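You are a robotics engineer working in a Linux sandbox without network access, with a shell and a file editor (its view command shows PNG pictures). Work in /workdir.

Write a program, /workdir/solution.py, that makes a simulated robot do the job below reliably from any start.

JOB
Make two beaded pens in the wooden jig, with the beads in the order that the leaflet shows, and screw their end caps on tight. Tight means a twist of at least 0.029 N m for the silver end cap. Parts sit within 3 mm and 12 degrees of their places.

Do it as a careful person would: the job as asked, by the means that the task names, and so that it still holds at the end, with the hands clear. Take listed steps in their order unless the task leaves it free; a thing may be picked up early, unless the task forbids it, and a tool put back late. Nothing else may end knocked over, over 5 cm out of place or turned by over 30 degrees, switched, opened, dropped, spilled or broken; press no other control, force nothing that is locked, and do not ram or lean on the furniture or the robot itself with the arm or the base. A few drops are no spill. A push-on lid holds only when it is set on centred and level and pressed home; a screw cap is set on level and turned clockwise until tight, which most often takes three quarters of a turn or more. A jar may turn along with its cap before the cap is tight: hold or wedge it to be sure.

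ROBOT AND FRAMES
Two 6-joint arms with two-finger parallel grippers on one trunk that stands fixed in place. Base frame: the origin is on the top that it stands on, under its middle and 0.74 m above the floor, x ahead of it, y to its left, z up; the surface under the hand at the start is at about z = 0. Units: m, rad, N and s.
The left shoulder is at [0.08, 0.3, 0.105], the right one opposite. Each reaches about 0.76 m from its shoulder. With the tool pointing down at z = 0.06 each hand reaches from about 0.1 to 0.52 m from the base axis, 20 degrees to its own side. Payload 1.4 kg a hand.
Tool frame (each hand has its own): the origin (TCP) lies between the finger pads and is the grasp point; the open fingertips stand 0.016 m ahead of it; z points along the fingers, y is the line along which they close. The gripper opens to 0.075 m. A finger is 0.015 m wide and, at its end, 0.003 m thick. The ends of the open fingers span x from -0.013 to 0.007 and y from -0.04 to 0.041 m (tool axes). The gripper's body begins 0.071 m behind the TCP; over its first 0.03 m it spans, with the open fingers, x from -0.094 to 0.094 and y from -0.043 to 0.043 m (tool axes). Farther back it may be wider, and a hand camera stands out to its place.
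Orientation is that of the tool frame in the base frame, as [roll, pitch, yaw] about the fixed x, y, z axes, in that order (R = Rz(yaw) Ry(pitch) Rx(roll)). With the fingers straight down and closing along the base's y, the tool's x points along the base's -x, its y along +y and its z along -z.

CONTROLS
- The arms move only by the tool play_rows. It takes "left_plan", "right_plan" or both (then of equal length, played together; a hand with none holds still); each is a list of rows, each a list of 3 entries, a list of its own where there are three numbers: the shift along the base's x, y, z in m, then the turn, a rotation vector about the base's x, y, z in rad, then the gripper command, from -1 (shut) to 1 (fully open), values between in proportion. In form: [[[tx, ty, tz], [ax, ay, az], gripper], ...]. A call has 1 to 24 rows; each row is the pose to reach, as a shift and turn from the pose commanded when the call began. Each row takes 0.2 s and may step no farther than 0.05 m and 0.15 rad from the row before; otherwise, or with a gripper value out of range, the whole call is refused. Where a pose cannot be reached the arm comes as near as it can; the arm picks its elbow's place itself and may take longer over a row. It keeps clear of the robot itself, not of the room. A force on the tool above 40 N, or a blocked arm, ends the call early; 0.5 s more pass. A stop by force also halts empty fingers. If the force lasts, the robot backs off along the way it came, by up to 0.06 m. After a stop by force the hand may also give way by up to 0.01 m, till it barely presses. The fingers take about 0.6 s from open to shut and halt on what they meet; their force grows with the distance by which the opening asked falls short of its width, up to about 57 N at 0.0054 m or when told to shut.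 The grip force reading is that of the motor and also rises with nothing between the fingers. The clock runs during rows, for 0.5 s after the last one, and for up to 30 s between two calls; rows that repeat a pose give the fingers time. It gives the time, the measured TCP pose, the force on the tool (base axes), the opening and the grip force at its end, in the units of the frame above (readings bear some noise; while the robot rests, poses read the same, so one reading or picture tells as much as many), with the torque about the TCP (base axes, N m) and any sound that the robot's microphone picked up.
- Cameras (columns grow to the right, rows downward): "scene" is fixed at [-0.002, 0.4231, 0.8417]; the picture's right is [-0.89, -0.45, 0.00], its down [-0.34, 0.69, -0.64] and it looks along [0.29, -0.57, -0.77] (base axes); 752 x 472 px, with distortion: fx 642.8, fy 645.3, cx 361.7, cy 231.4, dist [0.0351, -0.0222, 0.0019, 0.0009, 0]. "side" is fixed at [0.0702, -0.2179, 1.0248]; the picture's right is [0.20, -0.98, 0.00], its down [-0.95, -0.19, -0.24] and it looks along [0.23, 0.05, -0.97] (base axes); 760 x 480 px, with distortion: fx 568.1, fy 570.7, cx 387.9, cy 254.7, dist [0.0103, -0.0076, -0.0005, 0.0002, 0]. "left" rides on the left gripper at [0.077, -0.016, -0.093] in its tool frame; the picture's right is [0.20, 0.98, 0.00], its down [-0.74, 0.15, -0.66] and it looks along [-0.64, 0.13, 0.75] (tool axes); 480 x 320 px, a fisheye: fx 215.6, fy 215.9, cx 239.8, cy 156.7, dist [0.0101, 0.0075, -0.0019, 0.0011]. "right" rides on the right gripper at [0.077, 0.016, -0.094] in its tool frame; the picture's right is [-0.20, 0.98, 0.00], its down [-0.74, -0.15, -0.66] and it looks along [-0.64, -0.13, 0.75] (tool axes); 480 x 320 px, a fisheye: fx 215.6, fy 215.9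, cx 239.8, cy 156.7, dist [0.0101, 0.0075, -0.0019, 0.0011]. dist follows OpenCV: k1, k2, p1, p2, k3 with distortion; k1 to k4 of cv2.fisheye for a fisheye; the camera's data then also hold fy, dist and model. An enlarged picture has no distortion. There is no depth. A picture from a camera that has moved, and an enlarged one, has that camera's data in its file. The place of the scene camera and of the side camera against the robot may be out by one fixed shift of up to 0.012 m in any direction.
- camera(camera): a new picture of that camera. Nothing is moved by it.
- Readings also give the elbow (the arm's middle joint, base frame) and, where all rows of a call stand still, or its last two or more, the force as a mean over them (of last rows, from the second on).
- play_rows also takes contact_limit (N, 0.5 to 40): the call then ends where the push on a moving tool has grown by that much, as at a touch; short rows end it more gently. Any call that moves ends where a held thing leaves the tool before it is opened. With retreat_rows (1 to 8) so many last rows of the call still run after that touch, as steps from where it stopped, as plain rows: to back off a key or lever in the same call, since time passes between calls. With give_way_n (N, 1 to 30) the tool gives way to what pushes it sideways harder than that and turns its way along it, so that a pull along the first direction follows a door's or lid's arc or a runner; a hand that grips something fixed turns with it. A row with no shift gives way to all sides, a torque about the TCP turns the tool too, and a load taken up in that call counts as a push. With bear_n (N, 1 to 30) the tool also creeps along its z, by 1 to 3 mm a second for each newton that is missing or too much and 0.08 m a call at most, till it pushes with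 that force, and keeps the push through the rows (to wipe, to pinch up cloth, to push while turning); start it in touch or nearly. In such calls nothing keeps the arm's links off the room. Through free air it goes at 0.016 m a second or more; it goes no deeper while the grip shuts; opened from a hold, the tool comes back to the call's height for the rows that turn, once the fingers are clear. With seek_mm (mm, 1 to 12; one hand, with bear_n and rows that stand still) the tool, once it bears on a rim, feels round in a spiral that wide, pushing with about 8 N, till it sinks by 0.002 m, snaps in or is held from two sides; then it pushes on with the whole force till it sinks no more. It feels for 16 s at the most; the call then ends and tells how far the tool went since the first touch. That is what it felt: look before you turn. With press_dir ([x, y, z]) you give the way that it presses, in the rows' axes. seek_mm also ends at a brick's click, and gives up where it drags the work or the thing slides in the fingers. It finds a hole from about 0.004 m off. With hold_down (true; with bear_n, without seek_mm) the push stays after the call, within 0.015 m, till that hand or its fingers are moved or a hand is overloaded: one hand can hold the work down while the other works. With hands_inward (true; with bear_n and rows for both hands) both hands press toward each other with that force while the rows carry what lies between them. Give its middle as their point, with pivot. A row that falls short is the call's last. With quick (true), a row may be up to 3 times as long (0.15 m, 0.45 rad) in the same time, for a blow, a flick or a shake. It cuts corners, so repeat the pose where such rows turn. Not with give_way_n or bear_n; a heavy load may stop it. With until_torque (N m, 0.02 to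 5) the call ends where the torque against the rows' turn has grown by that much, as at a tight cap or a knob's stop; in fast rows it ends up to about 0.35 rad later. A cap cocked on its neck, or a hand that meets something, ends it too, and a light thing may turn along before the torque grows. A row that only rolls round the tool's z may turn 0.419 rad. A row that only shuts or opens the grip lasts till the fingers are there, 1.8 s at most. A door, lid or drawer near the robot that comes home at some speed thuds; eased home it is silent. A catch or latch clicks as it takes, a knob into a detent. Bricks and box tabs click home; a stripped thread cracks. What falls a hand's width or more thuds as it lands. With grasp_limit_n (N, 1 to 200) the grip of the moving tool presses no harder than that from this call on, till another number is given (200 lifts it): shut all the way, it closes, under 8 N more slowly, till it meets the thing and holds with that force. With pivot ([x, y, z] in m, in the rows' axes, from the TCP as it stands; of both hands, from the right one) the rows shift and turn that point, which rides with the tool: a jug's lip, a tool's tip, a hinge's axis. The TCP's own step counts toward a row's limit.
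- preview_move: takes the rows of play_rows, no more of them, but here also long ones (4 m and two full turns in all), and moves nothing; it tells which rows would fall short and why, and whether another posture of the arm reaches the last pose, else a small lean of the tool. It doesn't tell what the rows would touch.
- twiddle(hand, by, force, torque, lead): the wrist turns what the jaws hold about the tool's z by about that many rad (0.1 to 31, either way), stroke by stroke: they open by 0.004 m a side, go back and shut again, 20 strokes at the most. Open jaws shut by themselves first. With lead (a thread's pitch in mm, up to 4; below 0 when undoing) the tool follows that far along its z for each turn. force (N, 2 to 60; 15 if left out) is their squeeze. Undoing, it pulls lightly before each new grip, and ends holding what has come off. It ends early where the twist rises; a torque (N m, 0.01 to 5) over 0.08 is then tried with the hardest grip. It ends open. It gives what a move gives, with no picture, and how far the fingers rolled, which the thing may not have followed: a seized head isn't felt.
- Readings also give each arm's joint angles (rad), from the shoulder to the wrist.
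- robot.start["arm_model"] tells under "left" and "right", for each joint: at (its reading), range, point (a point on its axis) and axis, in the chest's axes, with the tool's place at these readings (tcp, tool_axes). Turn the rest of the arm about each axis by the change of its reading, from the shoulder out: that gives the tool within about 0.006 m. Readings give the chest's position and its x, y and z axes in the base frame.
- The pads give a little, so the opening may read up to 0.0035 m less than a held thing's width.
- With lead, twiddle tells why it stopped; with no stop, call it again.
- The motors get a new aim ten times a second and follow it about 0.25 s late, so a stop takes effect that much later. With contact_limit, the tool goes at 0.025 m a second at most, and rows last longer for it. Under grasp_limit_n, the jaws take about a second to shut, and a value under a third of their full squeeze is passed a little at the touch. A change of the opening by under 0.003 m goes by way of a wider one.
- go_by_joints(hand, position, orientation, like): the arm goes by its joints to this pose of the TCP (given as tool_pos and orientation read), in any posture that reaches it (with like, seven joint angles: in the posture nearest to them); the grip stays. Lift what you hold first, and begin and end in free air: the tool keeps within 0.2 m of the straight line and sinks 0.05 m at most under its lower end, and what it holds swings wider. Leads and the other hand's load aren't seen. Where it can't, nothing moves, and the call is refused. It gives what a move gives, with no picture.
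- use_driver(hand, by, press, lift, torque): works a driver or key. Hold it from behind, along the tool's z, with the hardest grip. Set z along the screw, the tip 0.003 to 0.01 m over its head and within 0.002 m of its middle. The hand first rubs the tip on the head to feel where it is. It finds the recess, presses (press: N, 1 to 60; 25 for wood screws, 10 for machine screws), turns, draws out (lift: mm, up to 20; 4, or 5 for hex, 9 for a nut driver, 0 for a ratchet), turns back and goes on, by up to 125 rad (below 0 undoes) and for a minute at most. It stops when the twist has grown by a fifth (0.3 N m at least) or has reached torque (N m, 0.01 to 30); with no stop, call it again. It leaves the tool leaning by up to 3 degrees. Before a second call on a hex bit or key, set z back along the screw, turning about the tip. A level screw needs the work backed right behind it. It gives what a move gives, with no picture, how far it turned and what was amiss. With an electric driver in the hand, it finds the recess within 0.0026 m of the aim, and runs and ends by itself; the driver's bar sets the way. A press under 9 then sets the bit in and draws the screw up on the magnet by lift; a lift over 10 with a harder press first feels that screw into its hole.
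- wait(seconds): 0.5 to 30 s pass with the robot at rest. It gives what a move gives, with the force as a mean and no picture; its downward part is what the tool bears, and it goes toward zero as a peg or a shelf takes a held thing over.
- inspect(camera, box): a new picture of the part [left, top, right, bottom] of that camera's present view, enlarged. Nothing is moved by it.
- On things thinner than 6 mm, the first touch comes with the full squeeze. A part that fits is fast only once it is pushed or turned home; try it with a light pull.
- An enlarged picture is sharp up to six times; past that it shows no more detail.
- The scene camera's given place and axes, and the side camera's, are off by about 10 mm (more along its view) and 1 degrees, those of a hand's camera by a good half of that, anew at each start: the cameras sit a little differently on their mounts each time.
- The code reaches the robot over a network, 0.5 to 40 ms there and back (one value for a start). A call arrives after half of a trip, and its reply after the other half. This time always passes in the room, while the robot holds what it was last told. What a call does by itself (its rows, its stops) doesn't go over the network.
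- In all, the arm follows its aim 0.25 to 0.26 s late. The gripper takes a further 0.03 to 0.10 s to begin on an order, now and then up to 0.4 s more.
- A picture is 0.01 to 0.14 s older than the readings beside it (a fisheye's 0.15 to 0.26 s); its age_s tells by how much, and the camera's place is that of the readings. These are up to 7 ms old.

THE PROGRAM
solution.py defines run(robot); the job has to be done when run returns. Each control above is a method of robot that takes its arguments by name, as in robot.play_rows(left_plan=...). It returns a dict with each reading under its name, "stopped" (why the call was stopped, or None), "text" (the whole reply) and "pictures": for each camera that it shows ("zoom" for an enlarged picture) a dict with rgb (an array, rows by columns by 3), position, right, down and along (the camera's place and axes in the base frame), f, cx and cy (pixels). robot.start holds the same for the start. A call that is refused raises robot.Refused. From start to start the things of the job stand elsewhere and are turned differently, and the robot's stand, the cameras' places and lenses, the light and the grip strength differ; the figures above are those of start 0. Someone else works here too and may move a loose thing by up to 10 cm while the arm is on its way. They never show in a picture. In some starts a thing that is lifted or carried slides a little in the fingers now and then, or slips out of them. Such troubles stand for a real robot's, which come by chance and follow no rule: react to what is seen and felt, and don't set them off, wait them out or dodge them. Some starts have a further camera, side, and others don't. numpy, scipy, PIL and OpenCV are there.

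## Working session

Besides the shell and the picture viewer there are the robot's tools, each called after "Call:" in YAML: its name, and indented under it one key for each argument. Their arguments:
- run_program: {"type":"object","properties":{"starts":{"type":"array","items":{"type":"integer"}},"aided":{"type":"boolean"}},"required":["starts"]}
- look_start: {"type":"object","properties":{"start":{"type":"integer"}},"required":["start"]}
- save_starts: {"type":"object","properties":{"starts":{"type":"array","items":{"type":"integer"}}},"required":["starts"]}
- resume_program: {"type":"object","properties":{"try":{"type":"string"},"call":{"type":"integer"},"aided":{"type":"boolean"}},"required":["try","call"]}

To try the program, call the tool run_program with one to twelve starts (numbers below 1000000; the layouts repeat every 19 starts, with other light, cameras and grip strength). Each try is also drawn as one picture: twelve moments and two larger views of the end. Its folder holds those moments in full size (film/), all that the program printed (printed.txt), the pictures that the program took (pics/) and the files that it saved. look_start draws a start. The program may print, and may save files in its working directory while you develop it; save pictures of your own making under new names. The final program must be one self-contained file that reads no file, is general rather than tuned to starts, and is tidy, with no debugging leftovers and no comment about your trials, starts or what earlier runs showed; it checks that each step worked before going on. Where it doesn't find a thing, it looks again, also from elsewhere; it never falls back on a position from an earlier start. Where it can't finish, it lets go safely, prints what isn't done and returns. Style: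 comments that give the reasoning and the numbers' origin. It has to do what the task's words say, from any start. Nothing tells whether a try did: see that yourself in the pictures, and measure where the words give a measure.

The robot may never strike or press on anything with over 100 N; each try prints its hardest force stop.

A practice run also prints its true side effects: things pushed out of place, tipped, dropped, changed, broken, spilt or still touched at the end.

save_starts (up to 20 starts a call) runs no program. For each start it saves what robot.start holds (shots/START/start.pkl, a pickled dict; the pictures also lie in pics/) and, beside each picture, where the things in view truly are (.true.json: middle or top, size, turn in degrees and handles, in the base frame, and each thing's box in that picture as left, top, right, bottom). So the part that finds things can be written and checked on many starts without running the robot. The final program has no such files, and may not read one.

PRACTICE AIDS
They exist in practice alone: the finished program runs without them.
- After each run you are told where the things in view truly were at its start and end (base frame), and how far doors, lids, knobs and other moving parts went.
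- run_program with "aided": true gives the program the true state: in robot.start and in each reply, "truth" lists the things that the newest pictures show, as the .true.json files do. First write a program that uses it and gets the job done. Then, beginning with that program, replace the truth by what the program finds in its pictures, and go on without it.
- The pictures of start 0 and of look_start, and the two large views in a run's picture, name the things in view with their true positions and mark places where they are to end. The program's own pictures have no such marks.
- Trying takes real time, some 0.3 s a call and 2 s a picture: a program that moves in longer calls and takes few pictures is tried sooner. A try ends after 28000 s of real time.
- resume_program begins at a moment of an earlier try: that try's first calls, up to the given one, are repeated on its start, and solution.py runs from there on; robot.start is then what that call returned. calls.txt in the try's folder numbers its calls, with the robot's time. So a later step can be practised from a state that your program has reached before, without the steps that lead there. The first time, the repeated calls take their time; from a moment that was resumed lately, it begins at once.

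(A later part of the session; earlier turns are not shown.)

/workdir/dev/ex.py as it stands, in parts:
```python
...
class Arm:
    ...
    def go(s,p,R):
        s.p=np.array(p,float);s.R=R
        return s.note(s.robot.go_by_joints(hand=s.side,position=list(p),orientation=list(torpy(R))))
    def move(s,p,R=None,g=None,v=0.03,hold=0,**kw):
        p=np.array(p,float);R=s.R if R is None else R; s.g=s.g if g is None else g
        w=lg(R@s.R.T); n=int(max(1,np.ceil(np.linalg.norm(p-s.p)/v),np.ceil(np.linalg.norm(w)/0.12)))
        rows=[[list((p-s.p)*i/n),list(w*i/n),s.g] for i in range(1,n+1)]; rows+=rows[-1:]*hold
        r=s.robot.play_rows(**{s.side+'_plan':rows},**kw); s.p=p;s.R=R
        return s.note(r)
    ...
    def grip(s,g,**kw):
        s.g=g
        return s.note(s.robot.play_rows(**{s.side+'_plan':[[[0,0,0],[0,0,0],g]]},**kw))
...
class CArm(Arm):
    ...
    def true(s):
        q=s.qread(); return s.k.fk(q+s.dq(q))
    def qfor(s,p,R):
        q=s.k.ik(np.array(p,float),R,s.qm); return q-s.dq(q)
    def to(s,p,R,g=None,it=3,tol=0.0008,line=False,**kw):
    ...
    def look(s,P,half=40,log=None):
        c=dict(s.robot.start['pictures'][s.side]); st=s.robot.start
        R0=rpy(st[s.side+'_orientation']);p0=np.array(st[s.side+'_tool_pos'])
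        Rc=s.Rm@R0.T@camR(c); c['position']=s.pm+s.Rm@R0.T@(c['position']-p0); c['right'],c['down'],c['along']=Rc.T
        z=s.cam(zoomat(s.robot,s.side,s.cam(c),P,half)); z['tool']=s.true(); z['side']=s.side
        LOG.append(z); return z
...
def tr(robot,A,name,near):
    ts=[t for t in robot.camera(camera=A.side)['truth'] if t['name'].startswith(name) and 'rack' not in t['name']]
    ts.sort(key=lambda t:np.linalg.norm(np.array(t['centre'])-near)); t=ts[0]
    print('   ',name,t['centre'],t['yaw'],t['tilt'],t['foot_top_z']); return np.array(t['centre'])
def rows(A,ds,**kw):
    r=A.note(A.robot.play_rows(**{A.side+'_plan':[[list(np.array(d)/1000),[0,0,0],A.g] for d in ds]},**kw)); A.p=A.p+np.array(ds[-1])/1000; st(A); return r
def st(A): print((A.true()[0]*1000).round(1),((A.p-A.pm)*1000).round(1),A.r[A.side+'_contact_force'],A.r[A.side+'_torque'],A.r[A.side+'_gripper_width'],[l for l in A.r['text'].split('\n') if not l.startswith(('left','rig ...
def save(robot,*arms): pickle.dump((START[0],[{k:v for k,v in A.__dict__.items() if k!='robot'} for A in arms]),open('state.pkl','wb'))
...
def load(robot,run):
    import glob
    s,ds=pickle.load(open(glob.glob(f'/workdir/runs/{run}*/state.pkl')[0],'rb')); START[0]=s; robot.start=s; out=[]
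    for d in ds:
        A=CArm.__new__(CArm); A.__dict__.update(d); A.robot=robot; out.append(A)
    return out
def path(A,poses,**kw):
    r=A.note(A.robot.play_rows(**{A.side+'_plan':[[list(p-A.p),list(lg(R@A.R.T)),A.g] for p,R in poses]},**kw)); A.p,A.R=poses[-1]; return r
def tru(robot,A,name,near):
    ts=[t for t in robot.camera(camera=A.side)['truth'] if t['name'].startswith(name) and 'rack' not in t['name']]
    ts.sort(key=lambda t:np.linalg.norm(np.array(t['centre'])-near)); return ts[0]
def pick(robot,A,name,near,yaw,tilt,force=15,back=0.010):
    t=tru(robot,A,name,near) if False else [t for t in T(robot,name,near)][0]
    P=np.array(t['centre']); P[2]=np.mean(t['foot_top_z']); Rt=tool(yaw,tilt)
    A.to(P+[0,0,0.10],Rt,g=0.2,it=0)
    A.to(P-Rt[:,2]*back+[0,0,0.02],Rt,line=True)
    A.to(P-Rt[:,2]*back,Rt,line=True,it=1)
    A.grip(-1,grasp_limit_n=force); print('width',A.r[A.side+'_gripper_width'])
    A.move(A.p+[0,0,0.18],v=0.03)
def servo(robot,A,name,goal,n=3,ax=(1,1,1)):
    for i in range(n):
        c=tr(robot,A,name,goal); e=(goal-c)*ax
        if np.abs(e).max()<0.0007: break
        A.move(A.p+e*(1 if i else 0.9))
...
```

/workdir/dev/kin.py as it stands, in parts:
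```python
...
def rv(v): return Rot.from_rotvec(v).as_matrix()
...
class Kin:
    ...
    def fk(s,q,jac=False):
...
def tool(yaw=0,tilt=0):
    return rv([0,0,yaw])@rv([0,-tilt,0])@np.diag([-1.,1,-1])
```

```bash
cd /workdir && cat dev/kin.py | head -40; cat > solution.py <<'E'
import sys,pickle; sys.path.insert(0,'/workdir/dev')
from ex import *
def run(robot):
    L,R=load(robot,'016'); H=np.array([0.325,-0.05,0.04])
    rows(L,[[2,-1,-2],[4,-2,-4]])
    rows(L,[(L.pm-L.p)*500,(L.pm-L.p)*1000])
    L.grip(-0.2)
    L.move(L.p-L.R[:,2]*0.12); c=tr(robot,L,'pen',H)
    L.to([0.25,0.07,0.22],tool(-1.1,1.0),g=1,it=0)
    R.move(R.p+[0,0,0.1])
    top=np.array([2*c[0]-0.325,2*c[1]+0.05,0.158]); name='silver'
    pick(robot,R,name,[0.425,-0.064,0],0.3,0.45,back=0.015,force=25)
    R.to(top+[0,0,0.035],tool(0.7,0.45),it=0)
    servo(robot,R,name,top+[0,0,0.010]); L.look(top,40); R.look(top,40)
    r=rows(R,[[0,0,0]]*2,bear_n=3,seek_mm=4,press_dir=[0,0,-1]); tr(robot,R,name,top); tr(robot,R,'pen',H); L.look(top,40); R.look(top,40)
    save(robot,L,R)
E
```

```text
import numpy as np
from scipy.spatial.transform import Rotation as Rot
J=[0,1,3,4,5,6]
def rv(v): return Rot.from_rotvec(v).as_matrix()
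def lg(R): return Rot.from_matrix(R).as_rotvec()
def rpy(a): return Rot.from_euler('xyz',a).as_matrix()
def torpy(R): return Rot.from_matrix(R).as_euler('xyz')
class Kin:
    def __init__(s,start,side):
        m=start['arm_model'][side]; c=np.array(start['chest position']); A=np.array(start['chest axes']).T
        s.q0=np.array(m['at'])[J]; s.rng=np.array(m['range'])[J]
        s.pt=np.array(m['point'])[J]@A.T+c; s.ax=np.array(m['axis'])[J]@A.T; s.ax/=np.linalg.norm(s.ax,axis=1)[:,None]
        s.p=A@np.array(m['tcp'])+c; s.R=Rot.from_matrix(A@np.array(m['tool_axes']).T).as_matrix()
    def fk(s,q,jac=False):
        R=np.eye(3);t=np.zeros(3);P=[];A=[]
        for i in range(6):
            P.append(R@s.pt[i]+t);A.append(R@s.ax[i])
            Ri=rv(s.ax[i]*(q[i]-s.q0[i])); t=t+R@(s.pt[i]-Ri@s.pt[i]); R=R@Ri
        p=R@s.p+t; R=R@s.R
        if not jac: return p,R
        P=np.array(P);A=np.array(A)
        return p,R,np.vstack([np.cross(A,p-P).T,A.T]),P
    def ik(s,p,R,q=None,lim=False):
        q=np.array(s.q0 if q is None else q,float)
        for i in range(60):
            p1,R1,Jm,_=s.fk(q,True); e=np.r_[p-p1,lg(R@R1.T)]
            if np.abs(e).max()<1e-6: return q
            d=np.linalg.solve(Jm.T@Jm+1e-5*np.eye(6),Jm.T@e); q=q+d*min(1,0.4/np.abs(d).max())
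        return None
def tool(yaw=0,tilt=0):
    return rv([0,0,yaw])@rv([0,-tilt,0])@np.diag([-1.,1,-1])
```

Call:
resume_program:
  try: "016_start0"
  call: 49
  aided: true

```text
start 0: the program ran to its end; ended at 75 s after 31 calls; force stops 0; side effects: none; picture: runs/025_start0/film.png
truly, at the start (base frame, m): pen blank middle [0.417, 0.09, 0.082], turned -85.0 degrees; purple round bead middle [0.346, 0.235, 0.008], turned 160.0 degrees; black daisy bead middle [0.25, -0.042, 0.009], turned -87.0 degrees; yellow drum bead middle [0.248, -0.083, 0.007], turned 98.0 degrees; pink round bead middle [0.093, 0.008, 0.007], turned 30.0 degrees; pen blank middle [0.421, 0.018, 0.082], turned -85.0 degrees; purple round bead middle [0.211, -0.092, 0.008], turned 100.0 degrees; black daisy bead middle [0.376, -0.259, 0.009], turned -11.0 degrees; yellow drum bead middle [0.272, -0.29, 0.017], turned 130.0 degrees; pink round bead middle [0.331, -0.459, 0.007], turned 139.0 degrees; silver end cap middle [0.322, 0.072, 0.017], turned -45.0 degrees; silver end cap middle [0.425, -0.064, 0.007], turned 18.0 degrees; bearing cover middle [0.365, 0.3, 0.005], turned -87.0 degrees; bearing cover middle [0.365, 0.36, 0.005], turned -93.0 degrees; catch tray middle [0.48, 0.325, 0.009], turned -90.0 degrees; crank handle middle [0.237, 0.321, 0.009], turned -90.0 degrees
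truly, at the end (base frame, m): pen blank middle [0.325, -0.05, 0.082], turned -90.0 degrees; purple round bead middle [0.346, 0.235, 0.008], turned 160.0 degrees; black daisy bead middle [0.25, -0.042, 0.009], turned -87.0 degrees; yellow drum bead middle [0.248, -0.083, 0.007], turned 98.0 degrees; pink round bead middle [0.093, 0.008, 0.007], turned 30.0 degrees; pen blank middle [0.421, 0.021, 0.082], turned -84.0 degrees; purple round bead middle [0.211, -0.092, 0.008], turned 100.0 degrees; black daisy bead middle [0.376, -0.259, 0.009], turned -11.0 degrees; yellow drum bead middle [0.272, -0.29, 0.017], turned 130.0 degrees; pink round bead middle [0.331, -0.459, 0.007], turned 139.0 degrees; silver end cap middle [0.322, 0.072, 0.017], turned -45.0 degrees; silver end cap middle [0.435, -0.062, 0.007], turned 18.0 degrees; bead board middle [0.305, 0.11, 0.008], turned -90.0 degrees; pen blank rack middle [0.417, 0.055, 0.02], turned -84.0 degrees; bead board middle [0.216, -0.304, 0.008], turned -112.0 degrees; leaflet middle [0.588, -0.069, 0.133], turned -92.0 degrees
[325.4 -52.3  81.5] [ -6.6   3.9 -19.1] [-0.6, 1.8, 4.1] [0.14, 0.07, -0.01] 0.0098 []
[326.3 -51.6  82.6] [-1.2 -0.4 -0.8] [-1.3, 2.8, -0.5] [-0.03, -0.02, -0.03] 0.0098 []
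    pen [0.325, -0.05, 0.082] -90.0 1 [0.005, 0.158]
left at [250.1  69.3 221.2] err [ 0.1 -0.7  1.2] [0.7, -2.0, 2.0] 0.0748
right at [422.2 -74.  110.6] err [ -2.8 -10.    4.1] [-1.6, -1.8, -1.2] 0.0451
right at [417.5 -66.   37.7] err [-1.3 -0.1 -2.3] [-0.7, -2.0, 1.1] 0.0451
right at [417.3 -66.1  20.7] err [-1.5 -0.2  0.7] [-0.2, 0.0, 1.0] 0.0451
width 0.0001
right at [326.6 -52.4 193. ] err [ 1.6 -2.4 -0. ] [1.9, 2.7, 2.4] 0.0001
    silver [0.322, 0.072, 0.017] -45.0 0 [0.01, 0.023]
    silver [0.322, 0.072, 0.017] -45.0 0 [0.01, 0.023]
    silver [0.322, 0.072, 0.017] -45.0 0 [0.01, 0.023]
[ 325.7 -121.3  198.1] [   8.9 -284.1  433. ] [2.4, 0.4, 0.0] [-0.01, 0.05, -0.03] 0.0001 []
    silver [0.322, 0.072, 0.017] -45.0 0 [0.01, 0.023]
    pen [0.325, -0.05, 0.082] -90.0 1 [0.005, 0.158]
```

```bash
cd /workdir && sed -i 's/back=0.015,force=25/back=0.008,force=25/' solution.py && sed -i "s/    R.to(top+\[0,0,0.035\]/    assert R.r['right_gripper_width']>0.005\n    R.to(top+[0,0,0.035]/" solution.py && cat solution.py | tail -9
```

```text
    L.to([0.25,0.07,0.22],tool(-1.1,1.0),g=1,it=0)
    R.move(R.p+[0,0,0.1])
    top=np.array([2*c[0]-0.325,2*c[1]+0.05,0.158]); name='silver'
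    pick(robot,R,name,[0.425,-0.064,0],0.3,0.45,back=0.008,force=25)
    assert R.r['right_gripper_width']>0.005
    R.to(top+[0,0,0.035],tool(0.7,0.45),it=0)
    servo(robot,R,name,top+[0,0,0.010]); L.look(top,40); R.look(top,40)
    r=rows(R,[[0,0,0]]*2,bear_n=3,seek_mm=4,press_dir=[0,0,-1]); tr(robot,R,name,top); tr(robot,R,'pen',H); L.look(top,40); R.look(top,40)
    save(robot,L,R)
```

Call:
resume_program:
  try: "016_start0"
  call: 49
  aided: true

```text
start 0: the program ran to its end; ended at 79 s after 31 calls; force stops 0; side effects: pen cap is still touched; picture: runs/026_start0/film.png
truly, at the start (base frame, m): pen blank middle [0.417, 0.09, 0.082], turned -85.0 degrees; purple round bead middle [0.346, 0.235, 0.008], turned 160.0 degrees; black daisy bead middle [0.25, -0.042, 0.009], turned -87.0 degrees; yellow drum bead middle [0.248, -0.083, 0.007], turned 98.0 degrees; pink round bead middle [0.093, 0.008, 0.007], turned 30.0 degrees; pen blank middle [0.421, 0.018, 0.082], turned -85.0 degrees; purple round bead middle [0.211, -0.092, 0.008], turned 100.0 degrees; black daisy bead middle [0.376, -0.259, 0.009], turned -11.0 degrees; yellow drum bead middle [0.272, -0.29, 0.017], turned 130.0 degrees; pink round bead middle [0.331, -0.459, 0.007], turned 139.0 degrees; silver end cap middle [0.322, 0.072, 0.017], turned -45.0 degrees; silver end cap middle [0.425, -0.064, 0.007], turned 18.0 degrees; bearing cover middle [0.365, 0.3, 0.005], turned -87.0 degrees; bearing cover middle [0.365, 0.36, 0.005], turned -93.0 degrees; catch tray middle [0.48, 0.325, 0.009], turned -90.0 degrees; crank handle middle [0.237, 0.321, 0.009], turned -90.0 degrees
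truly, at the end (base frame, m): pen blank middle [0.326, -0.049, 0.082], turned -90.0 degrees; purple round bead middle [0.346, 0.235, 0.008], turned 160.0 degrees; black daisy bead middle [0.25, -0.042, 0.009], turned -87.0 degrees; yellow drum bead middle [0.248, -0.083, 0.007], turned 98.0 degrees; pink round bead middle [0.093, 0.008, 0.007], turned 30.0 degrees; pen blank middle [0.421, 0.021, 0.082], turned -84.0 degrees; purple round bead middle [0.211, -0.092, 0.008], turned 100.0 degrees; black daisy bead middle [0.376, -0.259, 0.009], turned -11.0 degrees; yellow drum bead middle [0.272, -0.29, 0.017], turned 130.0 degrees; pink round bead middle [0.331, -0.459, 0.007], turned 139.0 degrees; silver end cap middle [0.322, 0.072, 0.017], turned -45.0 degrees; silver end cap middle [0.328, -0.048, 0.161], turned 41.0 degrees; pen blank rack middle [0.417, 0.055, 0.02], turned -84.0 degrees; bead board middle [0.305, 0.11, 0.008], turned -90.0 degrees; leaflet middle [0.588, -0.069, 0.133], turned -92.0 degrees; bead board middle [0.216, -0.304, 0.008], turned -112.0 degrees
[325.3 -52.3  81.5] [ -6.5   4.  -19. ] [-0.4, 1.5, 5.0] [0.11, 0.08, 0.02] 0.0097 []
[326.4 -51.4  82.6] [-1.5 -0.7 -0.9] [-1.5, 2.2, -1.3] [-0.03, -0.03, 0.0] 0.0097 []
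    pen [0.325, -0.05, 0.082] -90.0 1 [0.005, 0.158]
left at [249.6  69.6 220.8] err [-0.4 -0.4  0.8] [0.5, -0.4, 1.3] 0.0751
right at [422.  -73.7 110.7] err [-3.  -9.7  4.2] [-2.0, -1.5, -1.1] 0.0451
right at [420.5 -66.   30. ] err [-1.2 -1.  -3.7] [-0.7, -2.2, 1.1] 0.0451
right at [420.4 -65.6  14.2] err [-1.2 -0.6  0.5] [0.2, 0.4, 1.5] 0.0451
width 0.0121
right at [326.3 -53.1 192.8] err [ 1.3 -3.1 -0.2] [2.0, 1.7, 1.2] 0.0121
    silver [0.327, -0.048, 0.184] 40.0 2 [0.177, 0.191]
    silver [0.324, -0.05, 0.169] 40.0 2 [0.162, 0.176]
    silver [0.324, -0.05, 0.169] 40.0 2 [0.162, 0.176]
[326.9 -53.5 168.8] [-1.8  1.4  8.2] [0.1, -0.4, 3.7] [0.05, -0.02, -0.01] 0.0121 ['the right tool went since the first touch: [0.0009, -0.0006, -0.0007]']
    silver [0.328, -0.048, 0.161] 41.0 2 [0.154, 0.168]
    pen [0.326, -0.049, 0.082] -90.0 2 [0.005, 0.158]
```

```bash
cd /workdir && cat dev/mont.py; ls runs/026_start0/pics | grep png; tail -5 runs/026_start0/calls.txt; python3 - <<'E'
import cv2,glob,numpy as np
f=sorted(glob.glob('runs/026_start0/pics/*zoom*.png'))[-4:]; print(f)
cv2.imwrite('tmp/m.png',(255*(np.hstack([cv2.imread(x)[::-1,::-1] for x in f])/255)**0.7).astype(np.uint8))
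E
```

```text
import sys,cv2,numpy as np,glob
# usage: mont.py run cols height idx...
run=sorted(glob.glob(f'/workdir/runs/{sys.argv[1]}*'))[0]; cols=int(sys.argv[2]); H=int(sys.argv[3])
fs=sorted(glob.glob(run+'/pics/*.png')); fs=[f for f in fs if '/000_' not in f]
fs.sort(key=lambda f:int(f.split('/')[-1].split('_')[0]))
import os
if os.environ.get('Z'): fs=[f for f in fs if 'zoom' in f]
if len(sys.argv)>4:
    sel=[]
    for a in sys.argv[4:]:
        if ':' in a: i,j=a.split(':'); sel+=fs[int(i or 0):int(j) if j else None]
        else: sel+=[f for f in fs if int(f.split('/')[-1].split('_')[0])==int(a)]
    fs=sel
ims=[]
for f in fs:
    im=cv2.imread(f); im=cv2.resize(im,(round(im.shape[1]*H/im.shape[0]),H),interpolation=cv2.INTER_AREA); cv2.putText(im,f.split('/')[-1][:-4],(3,15),0,0.5,(0,255,255),1); ims.append(im)
rows=[np.hstack(ims[i:i+cols]) for i in range(0,len(ims),cols)]; W=max(r.shape[1] for r in rows)
cv2.imwrite('/workdir/tmp/m.png',np.vstack([np.pad(r,((0,0),(0,W-r.shape[1]),(0,0))) for r in rows]))
058_zoom.png
063_left.png
067_side.png
080_right.png
082_right.png
084_right.png
086_zoom.png
087_zoom.png
090_right.png
091_right.png
092_zoom.png
093_zoom.png
76 79.2 s play_rows
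77 79.3 s camera
78 79.3 s camera
79 79.3 s inspect
80 79.3 s inspect
['runs/026_start0/pics/086_zoom.png', 'runs/026_start0/pics/087_zoom.png', 'runs/026_start0/pics/092_zoom.png', 'runs/026_start0/pics/093_zoom.png']
```

View /workdir/tmp/m.png

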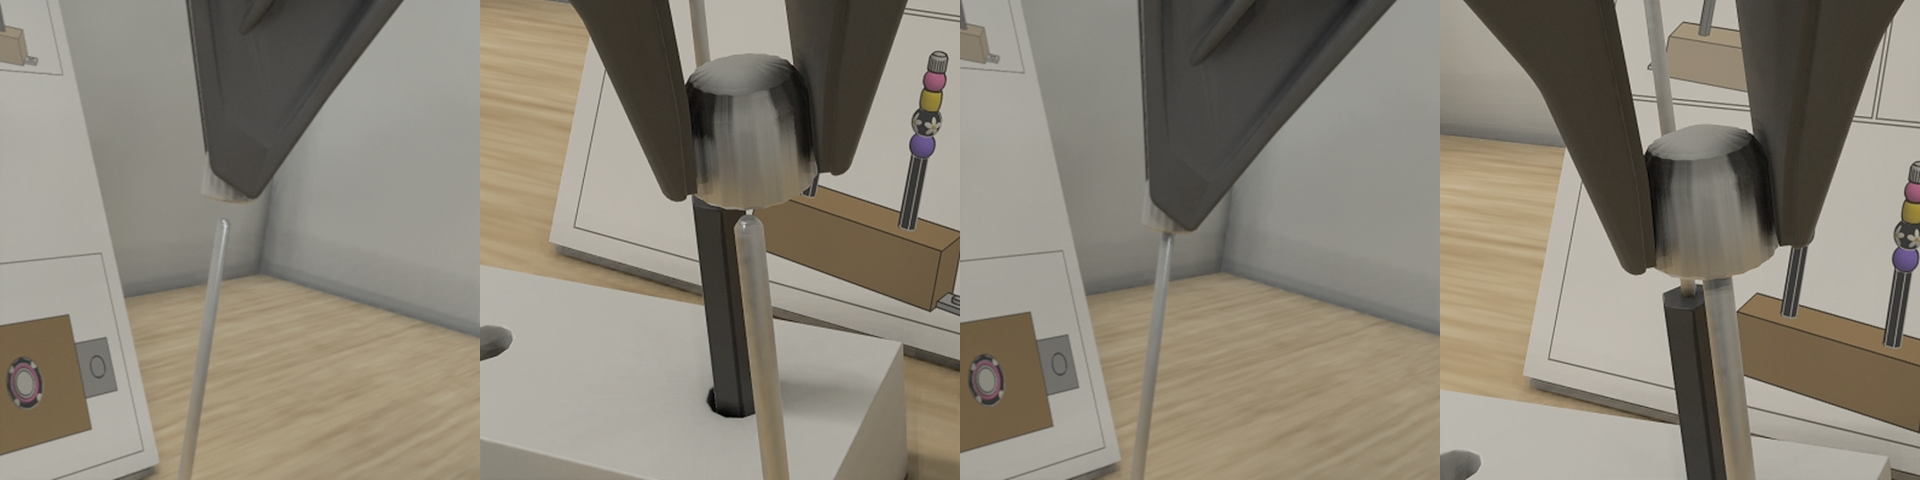

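```bash
cd /workdir && cat > solution.py <<'E'
import sys,pickle; sys.path.insert(0,'/workdir/dev')
from ex import *
def run(robot):
    L,R=load(robot,'026'); H=np.array([0.325,-0.05,0.04]); top=np.array([0.325,-0.05,0.158]); name='silver'
    def swing(a,c,**kw):
        n=int(np.ceil(abs(a)/0.1)); p,Rt=R.true(); poses=[]
        for i in range(1,n+1):
            Q=rv([0,0,a*i/n]); poses.append(R.k.fk(R.qfor(c+Q@(p-c)+kw.get('d',0),Q@Rt)))
        kw.pop('d',0); path(R,poses,**kw); st(R)
    c=np.array([0.325,-0.05,0.161]); R.p,R.R=R.pm,R.Rm; R.go(R.pm,R.Rm); st(R)
    c=R.true()[0]+R.true()[1]@[0,0,0.008]
    for k,F in enumerate((6,6,6,6,6,6,6,6)):
        R.grip(-1,grasp_limit_n=F); 
        swing(-1.2,c,d=np.array([0,0,-0.002])); tr(robot,R,name,top); tr(robot,R,'pen',H)
        R.grip(-0.3); tr(robot,R,name,top)
        p,Rt=R.true(); swing(1.2,c,d=c-(p+Rt@[0,0,0.008]))
    L.look(top,40); R.look(top,40)
    save(robot,L,R)
E
```

```text
(no output)
```

Call:
resume_program:
  try: "026_start0"
  call: 80
  aided: true

```text
start 0: the program ran to its end; ended at 149 s after 59 calls; force stops 0; side effects: none; picture: runs/027_start0/film.png
truly, at the start (base frame, m): pen blank middle [0.417, 0.09, 0.082], turned -85.0 degrees; purple round bead middle [0.346, 0.235, 0.008], turned 160.0 degrees; black daisy bead middle [0.25, -0.042, 0.009], turned -87.0 degrees; yellow drum bead middle [0.248, -0.083, 0.007], turned 98.0 degrees; pink round bead middle [0.093, 0.008, 0.007], turned 30.0 degrees; pen blank middle [0.421, 0.018, 0.082], turned -85.0 degrees; purple round bead middle [0.211, -0.092, 0.008], turned 100.0 degrees; black daisy bead middle [0.376, -0.259, 0.009], turned -11.0 degrees; yellow drum bead middle [0.272, -0.29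, 0.017], turned 130.0 degrees; pink round bead middle [0.331, -0.459, 0.007], turned 139.0 degrees; silver end cap middle [0.322, 0.072, 0.017], turned -45.0 degrees; silver end cap middle [0.425, -0.064, 0.007], turned 18.0 degrees; bearing cover middle [0.365, 0.3, 0.005], turned -87.0 degrees; bearing cover middle [0.365, 0.36, 0.005], turned -93.0 degrees; catch tray middle [0.48, 0.325, 0.009], turned -90.0 degrees; crank handle middle [0.237, 0.321, 0.009], turned -90.0 degrees
truly, at the end (base frame, m): pen blank middle [0.325, -0.05, 0.082], turned -92.0 degrees; purple round bead middle [0.346, 0.235, 0.008], turned 160.0 degrees; black daisy bead middle [0.25, -0.042, 0.009], turned -87.0 degrees; yellow drum bead middle [0.248, -0.083, 0.007], turned 98.0 degrees; pink round bead middle [0.093, 0.008, 0.007], turned 30.0 degrees; pen blank middle [0.421, 0.021, 0.082], turned -84.0 degrees; purple round bead middle [0.211, -0.092, 0.008], turned 100.0 degrees; black daisy bead middle [0.376, -0.259, 0.009], turned -11.0 degrees; yellow drum bead middle [0.272, -0.29, 0.017], turned 130.0 degrees; pink round bead middle [0.331, -0.459, 0.007], turned 139.0 degrees; silver end cap middle [0.322, 0.072, 0.017], turned -45.0 degrees; silver end cap middle [0.324, -0.049, 0.161], turned -69.0 degrees; pen blank rack middle [0.417, 0.055, 0.02], turned -84.0 degrees; bead board middle [0.305, 0.11, 0.008], turned -90.0 degrees; leaflet middle [0.588, -0.069, 0.133], turned -92.0 degrees; crank handle middle [0.237, 0.321, 0.009], turned -90.0 degrees
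.0 2 [0.005, 0.158]
    silver [0.325, -0.051, 0.161] -27.0 1 [0.155, 0.168]
[330.4 -52.3 167.5] [ 1.3 -1.2  1.8] [-0.4, 0.5, 0.5] [-0.02, -0.03, -0.02] 0.0262 []
[327.9 -53.4 167.9] [ 0.8  1.6 -1.6] [0.1, -3.1, -0.8] [0.16, -0.02, 0.16] 0.0116 []
    silver [0.323, -0.052, 0.161] -95.0 1 [0.154, 0.168]
    pen [0.324, -0.051, 0.082] -92.0 1 [0.005, 0.158]
    silver [0.323, -0.052, 0.161] -95.0 1 [0.154, 0.168]
[332.2 -48.4 166.5] [-0.3 -1.   2.7] [0.9, 2.1, 1.2] [-0.02, 0.0, -0.06] 0.0266 []
[335.9 -53.4 167. ] [-0.8  1.  -1.7] [-0.7, -1.9, -1.7] [0.05, 0.02, 0.04] 0.0001 []
    silver [0.321, -0.051, 0.161] -89.0 2 [0.154, 0.168]
    pen [0.324, -0.05, 0.082] -90.0 2 [0.005, 0.158]
    silver [0.322, -0.052, 0.161] -100.0 1 [0.154, 0.168]
[326.7 -42.1 165.9] [-0.4  0.5  3.3] [0.2, 0.9, 0.8] [-0.02, 0.0, -0.05] 0.0261 []
[334.  -50.2 165.3] [ 1.7  3.5 -1.6] [-0.9, -2.9, 0.3] [0.1, 0.02, 0.1] 0.0126 []
    silver [0.328, -0.049, 0.161] -168.0 1 [0.154, 0.168]
    pen [0.326, -0.05, 0.082] -91.0 1 [0.005, 0.158]
    silver [0.328, -0.049, 0.161] -168.0 1 [0.154, 0.168]
[323.7 -45.9 166.7] [0.4 0.4 2.6] [-1.0, 0.7, -0.6] [0.01, -0.04, -0.01] 0.0266 []
[327.5 -51.3 166.6] [ 3.4  5.8 -1.9] [-1.4, -4.5, -0.1] [0.23, -0.09, 0.36] 0.0123 []
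    silver [0.326, -0.053, 0.161] 127.0 1 [0.154, 0.168]
    pen [0.325, -0.051, 0.082] -90.0 1 [0.005, 0.158]
    silver [0.326, -0.053, 0.161] 127.0 1 [0.154, 0.168]
[329.7 -49.7 167.3] [ 1.2 -1.   2.2] [1.2, 1.3, 1.1] [-0.04, 0.04, 0.0] 0.0261 []
[330.6 -50.7 167.1] [ 0.2  1.1 -1.8] [0.9, 0.9, 0.6] [0.09, 0.0, 0.07] 0.0127 []
    silver [0.325, -0.05, 0.161] 59.0 0 [0.154, 0.167]
    pen [0.325, -0.05, 0.082] -96.0 0 [0.005, 0.158]
    silver [0.325, -0.05, 0.161] 59.0 0 [0.154, 0.167]
[328.1 -48.  167.2] [-0.1 -0.9  2.3] [2.4, 1.7, 1.5] [-0.01, 0.03, -0.05] 0.0267 []
[330.6 -49.8 166.5] [ 1.4  2.  -1.5] [-1.4, -2.5, 0.7] [0.1, -0.03, 0.11] 0.0118 []
    silver [0.324, -0.048, 0.161] -5.0 1 [0.154, 0.167]
    pen [0.325, -0.049, 0.082] -93.0 1 [0.005, 0.158]
    silver [0.325, -0.048, 0.161] -5.0 1 [0.154, 0.167]
[325.3 -47.8 167.2] [ 0.9 -1.   2.2] [-0.3, 0.9, 0.0] [-0.07, 0.04, -0.02] 0.0258 []
[328.1 -49.  168.1] [ 2.5  2.3 -1.8] [0.7, -1.5, 0.3] [0.2, -0.01, 0.24] 0.0125 []
    silver [0.324, -0.049, 0.161] -70.0 1 [0.154, 0.167]
    pen [0.325, -0.05, 0.082] -92.0 1 [0.005, 0.158]
    silver [0.324, -0.049, 0.161] -69.0 0 [0.154, 0.167]
[325.6 -50.  167.5] [ 1.5 -1.1  2. ] [1.0, 1.7, 1.4] [0.0, 0.04, -0.02] 0.0264 []
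```

```bash
cd /workdir && tail -2 runs/027_start0/calls.txt; cat > solution.py <<'E'
import sys,pickle; sys.path.insert(0,'/workdir/dev')
from ex import *
def run(robot):
    L,R=load(robot,'027'); H=np.array([0.325,-0.05,0.04]); top=np.array([0.325,-0.05,0.158]); name='silver'
    def swing(a,c,**kw):
        n=int(np.ceil(abs(a)/0.12)); p,Rt=R.true(); poses=[]
        for i in range(1,n+1):
            Q=rv([0,0,a*i/n]); poses.append(R.k.fk(R.qfor(c+Q@(p-c)+kw.get('d',0),Q@Rt)))
        kw.pop('d',0); return path(R,poses,**kw)
    c=R.true()[0]+R.true()[1]@[0,0,0.008]; c[:2]=[0.328,-0.049]; c[2]=0.1605
    for k,F in enumerate((6,)*14):
        R.grip(-1,grasp_limit_n=F); w=R.r['right_gripper_width']
        r=swing(-1.2,c,d=np.array([0,0,-0.001])); t=tru(robot,R,name,top); pn=tru(robot,R,'pen',H)
        print(w,r['right_gripper_width'],r['right_finger_force'],t['centre'],t['yaw'],t['foot_top_z'],pn['yaw'],r['right_torque'],[l for l in r['text'].split('\n') if not l.startswith(('left','right','chest','time'))])
        R.grip(-0.3)
        p,Rt=R.true(); swing(1.2,c,d=c-(p+Rt@[0,0,0.007]))
    L.look(top,40); R.look(top,40)
    save(robot,L,R)
E
```

```text
138 149.5 s inspect
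139 149.5 s inspect
```

Call:
resume_program:
  try: "027_start0"
  call: 139
  aided: true

```text
start 0: the program ran to its end; ended at 261 s after 86 calls; force stops 0; side effects: none; picture: runs/028_start0/film.png
truly, at the start (base frame, m): pen blank middle [0.417, 0.09, 0.082], turned -85.0 degrees; purple round bead middle [0.346, 0.235, 0.008], turned 160.0 degrees; black daisy bead middle [0.25, -0.042, 0.009], turned -87.0 degrees; yellow drum bead middle [0.248, -0.083, 0.007], turned 98.0 degrees; pink round bead middle [0.093, 0.008, 0.007], turned 30.0 degrees; pen blank middle [0.421, 0.018, 0.082], turned -85.0 degrees; purple round bead middle [0.211, -0.092, 0.008], turned 100.0 degrees; black daisy bead middle [0.376, -0.259, 0.009], turned -11.0 degrees; yellow drum bead middle [0.272, -0.29, 0.017], turned 130.0 degrees; pink round bead middle [0.331, -0.459, 0.007], turned 139.0 degrees; silver end cap middle [0.322, 0.072, 0.017], turned -45.0 degrees; silver end cap middle [0.425, -0.064, 0.007], turned 18.0 degrees; bearing cover middle [0.365, 0.3, 0.005], turned -87.0 degrees; bearing cover middle [0.365, 0.36, 0.005], turned -93.0 degrees; catch tray middle [0.48, 0.325, 0.009], turned -90.0 degrees; crank handle middle [0.237, 0.321, 0.009], turned -90.0 degrees
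truly, at the end (base frame, m): pen blank middle [0.325, -0.05, 0.082], turned -94.0 degrees; purple round bead middle [0.346, 0.235, 0.008], turned 160.0 degrees; black daisy bead middle [0.25, -0.042, 0.009], turned -87.0 degrees; yellow drum bead middle [0.248, -0.083, 0.007], turned 98.0 degrees; pink round bead middle [0.093, 0.008, 0.007], turned 30.0 degrees; pen blank middle [0.421, 0.021, 0.082], turned -84.0 degrees; purple round bead middle [0.211, -0.092, 0.008], turned 100.0 degrees; black daisy bead middle [0.376, -0.259, 0.009], turned -11.0 degrees; yellow drum bead middle [0.272, -0.29, 0.017], turned 130.0 degrees; pink round bead middle [0.331, -0.459, 0.007], turned 139.0 degrees; silver end cap middle [0.322, 0.072, 0.017], turned -45.0 degrees; silver end cap middle [0.325, -0.049, 0.159], turned 84.0 degrees; pen blank rack middle [0.417, 0.055, 0.02], turned -84.0 degrees; bead board middle [0.305, 0.11, 0.008], turned -90.0 degrees; leaflet middle [0.588, -0.069, 0.133], turned -92.0 degrees; crank handle middle [0.237, 0.321, 0.009], turned -90.0 degrees
0.012 0.0119 8.1 [0.323, -0.048, 0.161] -137.0 [0.154, 0.167] -92.0 [0.16, -0.01, 0.16] []
0.0125 0.0125 6.9 [0.323, -0.048, 0.161] 157.0 [0.154, 0.167] -92.0 [0.04, -0.03, 0.08] []
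0.0119 0.0119 8.2 [0.324, -0.048, 0.16] 89.0 [0.154, 0.167] -92.0 [0.06, -0.02, 0.11] []
0.0124 0.0124 6.7 [0.324, -0.048, 0.16] 23.0 [0.154, 0.167] -92.0 [0.09, -0.06, 0.12] []
0.0119 0.0118 8.3 [0.325, -0.049, 0.16] -44.0 [0.154, 0.167] -94.0 [0.08, -0.04, 0.01] []
0.0121 0.0121 6.9 [0.324, -0.047, 0.16] -108.0 [0.153, 0.167] -91.0 [0.0, 0.01, 0.02] []
0.0121 0.0121 9.4 [0.325, -0.049, 0.16] -176.0 [0.153, 0.167] -94.0 [0.05, 0.01, 0.05] []
0.0123 0.0123 7.7 [0.323, -0.048, 0.16] 119.0 [0.153, 0.167] -92.0 [0.03, -0.01, 0.02] []
0.0119 0.0119 10.0 [0.324, -0.049, 0.16] 52.0 [0.153, 0.166] -94.0 [0.01, -0.03, 0.02] []
0.0122 0.0122 9.3 [0.325, -0.047, 0.16] -13.0 [0.153, 0.167] -92.0 [0.0, 0.02, 0.05] []
0.0122 0.0122 6.9 [0.325, -0.048, 0.16] -80.0 [0.153, 0.166] -93.0 [0.06, 0.0, 0.04] []
0.012 0.012 8.8 [0.324, -0.049, 0.16] -145.0 [0.153, 0.166] -94.0 [0.06, 0.01, 0.02] []
0.0126 0.0126 6.9 [0.324, -0.048, 0.16] 150.0 [0.153, 0.166] -92.0 [0.03, -0.02, 0.01] []
0.0118 0.0118 6.6 [0.325, -0.049, 0.159] 83.0 [0.153, 0.166] -94.0 [0.04, 0.0, 0.01] []
```

Call:
resume_program:
  try: "028_start0"
  call: 225
  aided: true

```text
start 0: the program crashed; ended at 263 s after 2 calls; force stops 0; side effects: pen cap is still touched; picture: runs/029_start0/film.png
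truly, at the start (base frame, m): pen blank middle [0.417, 0.09, 0.082], turned -85.0 degrees; purple round bead middle [0.346, 0.235, 0.008], turned 160.0 degrees; black daisy bead middle [0.25, -0.042, 0.009], turned -87.0 degrees; yellow drum bead middle [0.248, -0.083, 0.007], turned 98.0 degrees; pink round bead middle [0.093, 0.008, 0.007], turned 30.0 degrees; pen blank middle [0.421, 0.018, 0.082], turned -85.0 degrees; purple round bead middle [0.211, -0.092, 0.008], turned 100.0 degrees; black daisy bead middle [0.376, -0.259, 0.009], turned -11.0 degrees; yellow drum bead middle [0.272, -0.29, 0.017], turned 130.0 degrees; pink round bead middle [0.331, -0.459, 0.007], turned 139.0 degrees; silver end cap middle [0.322, 0.072, 0.017], turned -45.0 degrees; silver end cap middle [0.425, -0.064, 0.007], turned 18.0 degrees; bearing cover middle [0.365, 0.3, 0.005], turned -87.0 degrees; bearing cover middle [0.365, 0.36, 0.005], turned -93.0 degrees; catch tray middle [0.48, 0.325, 0.009], turned -90.0 degrees; crank handle middle [0.237, 0.321, 0.009], turned -90.0 degrees
truly, at the end (base frame, m): pen blank middle [0.324, -0.049, 0.082], turned -90.0 degrees; purple round bead middle [0.346, 0.235, 0.008], turned 160.0 degrees; black daisy bead middle [0.25, -0.042, 0.009], turned -87.0 degrees; yellow drum bead middle [0.248, -0.083, 0.007], turned 98.0 degrees; pink round bead middle [0.093, 0.008, 0.007], turned 30.0 degrees; pen blank middle [0.421, 0.021, 0.082], turned -84.0 degrees; purple round bead middle [0.211, -0.092, 0.008], turned 100.0 degrees; black daisy bead middle [0.376, -0.259, 0.009], turned -11.0 degrees; yellow drum bead middle [0.272, -0.29, 0.017], turned 130.0 degrees; pink round bead middle [0.331, -0.459, 0.007], turned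 139.0 degrees; silver end cap middle [0.322, 0.072, 0.017], turned -45.0 degrees; silver end cap middle [0.322, -0.047, 0.159], turned 87.0 degrees; pen blank rack middle [0.417, 0.055, 0.02], turned -84.0 degrees; bead board middle [0.305, 0.11, 0.008], turned -90.0 degrees; leaflet middle [0.588, -0.069, 0.133], turned -92.0 degrees; crank handle middle [0.237, 0.321, 0.009], turned -90.0 degrees
Traceback (most recent call last):
  File "solution.py", line 13, in run
    r=swing(-1.2,c,d=np.array([0,0,-0.001])); t=tru(robot,R,name,top); pn=tru(robot,R,'pen',H)
  File "solution.py", line 9, in swing
    kw.pop('d',0); return path(R,poses,**kw)
                          ~~~~^^^^^^^^^^^^^^
  File "/workdir/dev/ex.py", line 103, in path
    r=A.note(A.robot.play_rows(**{A.side+'_plan':[[list(p-A.p),list(lg(R@A.R.T)),A.g] for p,R in poses]},**kw)); A.p,A.R=poses[-1]; return r
             ~~~~~~~~~~~~~~~~~^^^^^^^^^^^^^^^^^^^^^^^^^^^^^^^^^^^^^^^^^^^^^^^^^^^^^^^^^^^^^^^^^^^^^^^^^^^^^^^^
Refused: row 1 steps farther than a row can; nothing moved
```

```bash
cd /workdir && sed -i "s/load(robot,'027')/load(robot,'028')/; s/c\[2\]=0.1605/c[2]=0.159/; s/(6,)\*14/(6,)*16/" solution.py
```

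```text
(no output)
```

Call:
resume_program:
  try: "028_start0"
  call: 225
  aided: true

```text
start 0: the program ran to its end; ended at 393 s after 98 calls; force stops 0; side effects: none; picture: runs/030_start0/film.png
truly, at the start (base frame, m): pen blank middle [0.417, 0.09, 0.082], turned -85.0 degrees; purple round bead middle [0.346, 0.235, 0.008], turned 160.0 degrees; black daisy bead middle [0.25, -0.042, 0.009], turned -87.0 degrees; yellow drum bead middle [0.248, -0.083, 0.007], turned 98.0 degrees; pink round bead middle [0.093, 0.008, 0.007], turned 30.0 degrees; pen blank middle [0.421, 0.018, 0.082], turned -85.0 degrees; purple round bead middle [0.211, -0.092, 0.008], turned 100.0 degrees; black daisy bead middle [0.376, -0.259, 0.009], turned -11.0 degrees; yellow drum bead middle [0.272, -0.29, 0.017], turned 130.0 degrees; pink round bead middle [0.331, -0.459, 0.007], turned 139.0 degrees; silver end cap middle [0.322, 0.072, 0.017], turned -45.0 degrees; silver end cap middle [0.425, -0.064, 0.007], turned 18.0 degrees; bearing cover middle [0.365, 0.3, 0.005], turned -87.0 degrees; bearing cover middle [0.365, 0.36, 0.005], turned -93.0 degrees; catch tray middle [0.48, 0.325, 0.009], turned -90.0 degrees; crank handle middle [0.237, 0.321, 0.009], turned -90.0 degrees
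truly, at the end (base frame, m): pen blank middle [0.325, -0.05, 0.082], turned -93.0 degrees; purple round bead middle [0.346, 0.235, 0.008], turned 160.0 degrees; black daisy bead middle [0.25, -0.042, 0.009], turned -87.0 degrees; yellow drum bead middle [0.248, -0.083, 0.007], turned 98.0 degrees; pink round bead middle [0.093, 0.008, 0.007], turned 30.0 degrees; pen blank middle [0.421, 0.021, 0.082], turned -84.0 degrees; purple round bead middle [0.211, -0.092, 0.008], turned 100.0 degrees; black daisy bead middle [0.376, -0.259, 0.009], turned -11.0 degrees; yellow drum bead middle [0.272, -0.29, 0.017], turned 130.0 degrees; pink round bead middle [0.331, -0.459, 0.007], turned 139.0 degrees; silver end cap middle [0.322, 0.072, 0.017], turned -45.0 degrees; silver end cap middle [0.325, -0.05, 0.159], turned 37.0 degrees; pen blank rack middle [0.417, 0.055, 0.02], turned -84.0 degrees; bead board middle [0.305, 0.11, 0.008], turned -90.0 degrees; leaflet middle [0.588, -0.069, 0.133], turned -92.0 degrees; bead board middle [0.216, -0.304, 0.008], turned -112.0 degrees
0.0125 0.0119 3.7 [0.324, -0.049, 0.159] 40.0 [0.153, 0.166] -96.0 [0.01, 0.02, 0.01] []
0.0125 0.0121 7.7 [0.325, -0.049, 0.159] 33.0 [0.153, 0.166] -96.0 [0.03, 0.01, 0.06] []
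0.0125 0.012 4.9 [0.325, -0.048, 0.159] 37.0 [0.153, 0.166] -93.0 [0.03, 0.04, 0.04] []
0.0123 0.0122 5.9 [0.325, -0.049, 0.159] 32.0 [0.153, 0.166] -98.0 [0.03, 0.0, 0.01] []
0.0124 0.0119 6.4 [0.325, -0.048, 0.159] 35.0 [0.153, 0.166] -95.0 [0.04, -0.01, 0.05] []
0.0127 0.0122 6.1 [0.324, -0.049, 0.159] 33.0 [0.153, 0.166] -97.0 [0.06, -0.03, 0.06] []
0.0125 0.012 5.0 [0.325, -0.048, 0.159] 36.0 [0.153, 0.166] -94.0 [-0.01, -0.01, 0.05] []
0.0125 0.012 5.1 [0.325, -0.049, 0.159] 32.0 [0.153, 0.166] -98.0 [0.06, -0.04, 0.03] []
0.0128 0.0119 5.7 [0.325, -0.049, 0.159] 34.0 [0.153, 0.166] -96.0 [0.04, -0.03, 0.04] []
0.0127 0.0121 5.5 [0.324, -0.049, 0.159] 34.0 [0.153, 0.166] -96.0 [0.06, 0.0, 0.03] []
0.0127 0.012 5.8 [0.324, -0.049, 0.159] 34.0 [0.153, 0.166] -96.0 [0.05, -0.02, 0.02] []
0.0126 0.0126 5.4 [0.324, -0.048, 0.159] 35.0 [0.153, 0.166] -95.0 [0.01, -0.02, 0.08] []
0.0124 0.0122 5.2 [0.324, -0.048, 0.159] 36.0 [0.153, 0.166] -94.0 [0.01, 0.01, 0.07] []
0.0126 0.012 5.0 [0.325, -0.048, 0.159] 35.0 [0.153, 0.166] -94.0 [0.0, 0.03, 0.05] []
0.0124 0.0124 5.4 [0.325, -0.048, 0.159] 35.0 [0.153, 0.166] -95.0 [0.03, -0.05, 0.09] []
0.0122 0.0122 6.7 [0.325, -0.05, 0.159] 33.0 [0.153, 0.166] -97.0 [0.0, 0.02, 0.07] []
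```

```bash
cd /workdir && tail -1 runs/030_start0/calls.txt; sed -i "s/load(robot,'028')/load(robot,'030')/; s/(6,)\*16/(3,8,8,10,10,13,13,17,17,25,25,40,57)/; s/print(w,/print(F,w,/" solution.py
```

```text
323 392.6 s inspect
```

Call:
resume_program:
  try: "030_start0"
  call: 323
  aided: true

```text
start 0: the program ran to its end; ended at 494 s after 80 calls; force stops 0; side effects: none; picture: runs/031_start0/film.png
truly, at the start (base frame, m): pen blank middle [0.417, 0.09, 0.082], turned -85.0 degrees; purple round bead middle [0.346, 0.235, 0.008], turned 160.0 degrees; black daisy bead middle [0.25, -0.042, 0.009], turned -87.0 degrees; yellow drum bead middle [0.248, -0.083, 0.007], turned 98.0 degrees; pink round bead middle [0.093, 0.008, 0.007], turned 30.0 degrees; pen blank middle [0.421, 0.018, 0.082], turned -85.0 degrees; purple round bead middle [0.211, -0.092, 0.008], turned 100.0 degrees; black daisy bead middle [0.376, -0.259, 0.009], turned -11.0 degrees; yellow drum bead middle [0.272, -0.29, 0.017], turned 130.0 degrees; pink round bead middle [0.331, -0.459, 0.007], turned 139.0 degrees; silver end cap middle [0.322, 0.072, 0.017], turned -45.0 degrees; silver end cap middle [0.425, -0.064, 0.007], turned 18.0 degrees; bearing cover middle [0.365, 0.3, 0.005], turned -87.0 degrees; bearing cover middle [0.365, 0.36, 0.005], turned -93.0 degrees; catch tray middle [0.48, 0.325, 0.009], turned -90.0 degrees; crank handle middle [0.237, 0.321, 0.009], turned -90.0 degrees
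truly, at the end (base frame, m): pen blank middle [0.325, -0.05, 0.082], turned -156.0 degrees; purple round bead middle [0.346, 0.235, 0.008], turned 160.0 degrees; black daisy bead middle [0.25, -0.042, 0.009], turned -87.0 degrees; yellow drum bead middle [0.248, -0.083, 0.007], turned 98.0 degrees; pink round bead middle [0.093, 0.008, 0.007], turned 30.0 degrees; pen blank middle [0.421, 0.021, 0.082], turned -84.0 degrees; purple round bead middle [0.211, -0.092, 0.008], turned 100.0 degrees; black daisy bead middle [0.376, -0.259, 0.009], turned -11.0 degrees; yellow drum bead middle [0.272, -0.29, 0.017], turned 130.0 degrees; pink round bead middle [0.331, -0.459, 0.007], turned 139.0 degrees; silver end cap middle [0.322, 0.072, 0.017], turned -45.0 degrees; silver end cap middle [0.325, -0.05, 0.159], turned -26.0 degrees; pen blank rack middle [0.417, 0.055, 0.02], turned -84.0 degrees; bead board middle [0.305, 0.11, 0.008], turned -90.0 degrees; leaflet middle [0.588, -0.069, 0.133], turned -92.0 degrees; bead board middle [0.216, -0.304, 0.008], turned -112.0 degrees
3 0.0125 0.0123 3.7 [0.323, -0.049, 0.159] 36.0 [0.153, 0.166] -94.0 [0.0, 0.02, 0.05] []
8 0.0124 0.0124 10.3 [0.324, -0.049, 0.159] 32.0 [0.153, 0.166] -98.0 [0.02, 0.05, 0.05] []
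8 0.0125 0.0 29.3 [0.321, -0.047, 0.159] 40.0 [0.152, 0.166] -90.0 [0.04, -0.01, 0.04] []
10 0.0124 0.0116 9.7 [0.324, -0.048, 0.159] 35.0 [0.153, 0.166] -95.0 [0.02, 0.0, 0.05] []
10 0.0124 0.0119 11.0 [0.325, -0.049, 0.159] 32.0 [0.153, 0.166] -98.0 [0.05, -0.03, 0.07] []
13 0.0123 0.0122 11.5 [0.324, -0.049, 0.159] 33.0 [0.153, 0.166] -97.0 [0.05, 0.0, 0.0] []
13 0.0122 0.0114 9.7 [0.321, -0.047, 0.159] 38.0 [0.153, 0.166] -91.0 [0.03, 0.03, 0.04] []
17 0.0121 0.0106 27.5 [0.322, -0.046, 0.159] 38.0 [0.152, 0.166] -92.0 [0.02, -0.04, 0.08] []
17 0.012 0.0119 14.8 [0.325, -0.048, 0.159] 32.0 [0.153, 0.166] -98.0 [0.07, 0.0, 0.02] []
25 0.0121 0.012 25.1 [0.325, -0.049, 0.159] 27.0 [0.153, 0.166] -102.0 [0.11, -0.04, 0.09] []
25 0.012 0.0119 23.3 [0.325, -0.049, 0.159] 27.0 [0.153, 0.166] -102.0 [0.13, 0.02, 0.12] []
40 0.0124 0.0123 35.4 [0.325, -0.049, 0.159] 22.0 [0.153, 0.166] -107.0 [0.14, 0.01, 0.15] []
57 0.0117 0.0113 57.2 [0.325, -0.049, 0.159] 7.0 [0.153, 0.166] -123.0 [0.16, 0.02, 0.18] []
```

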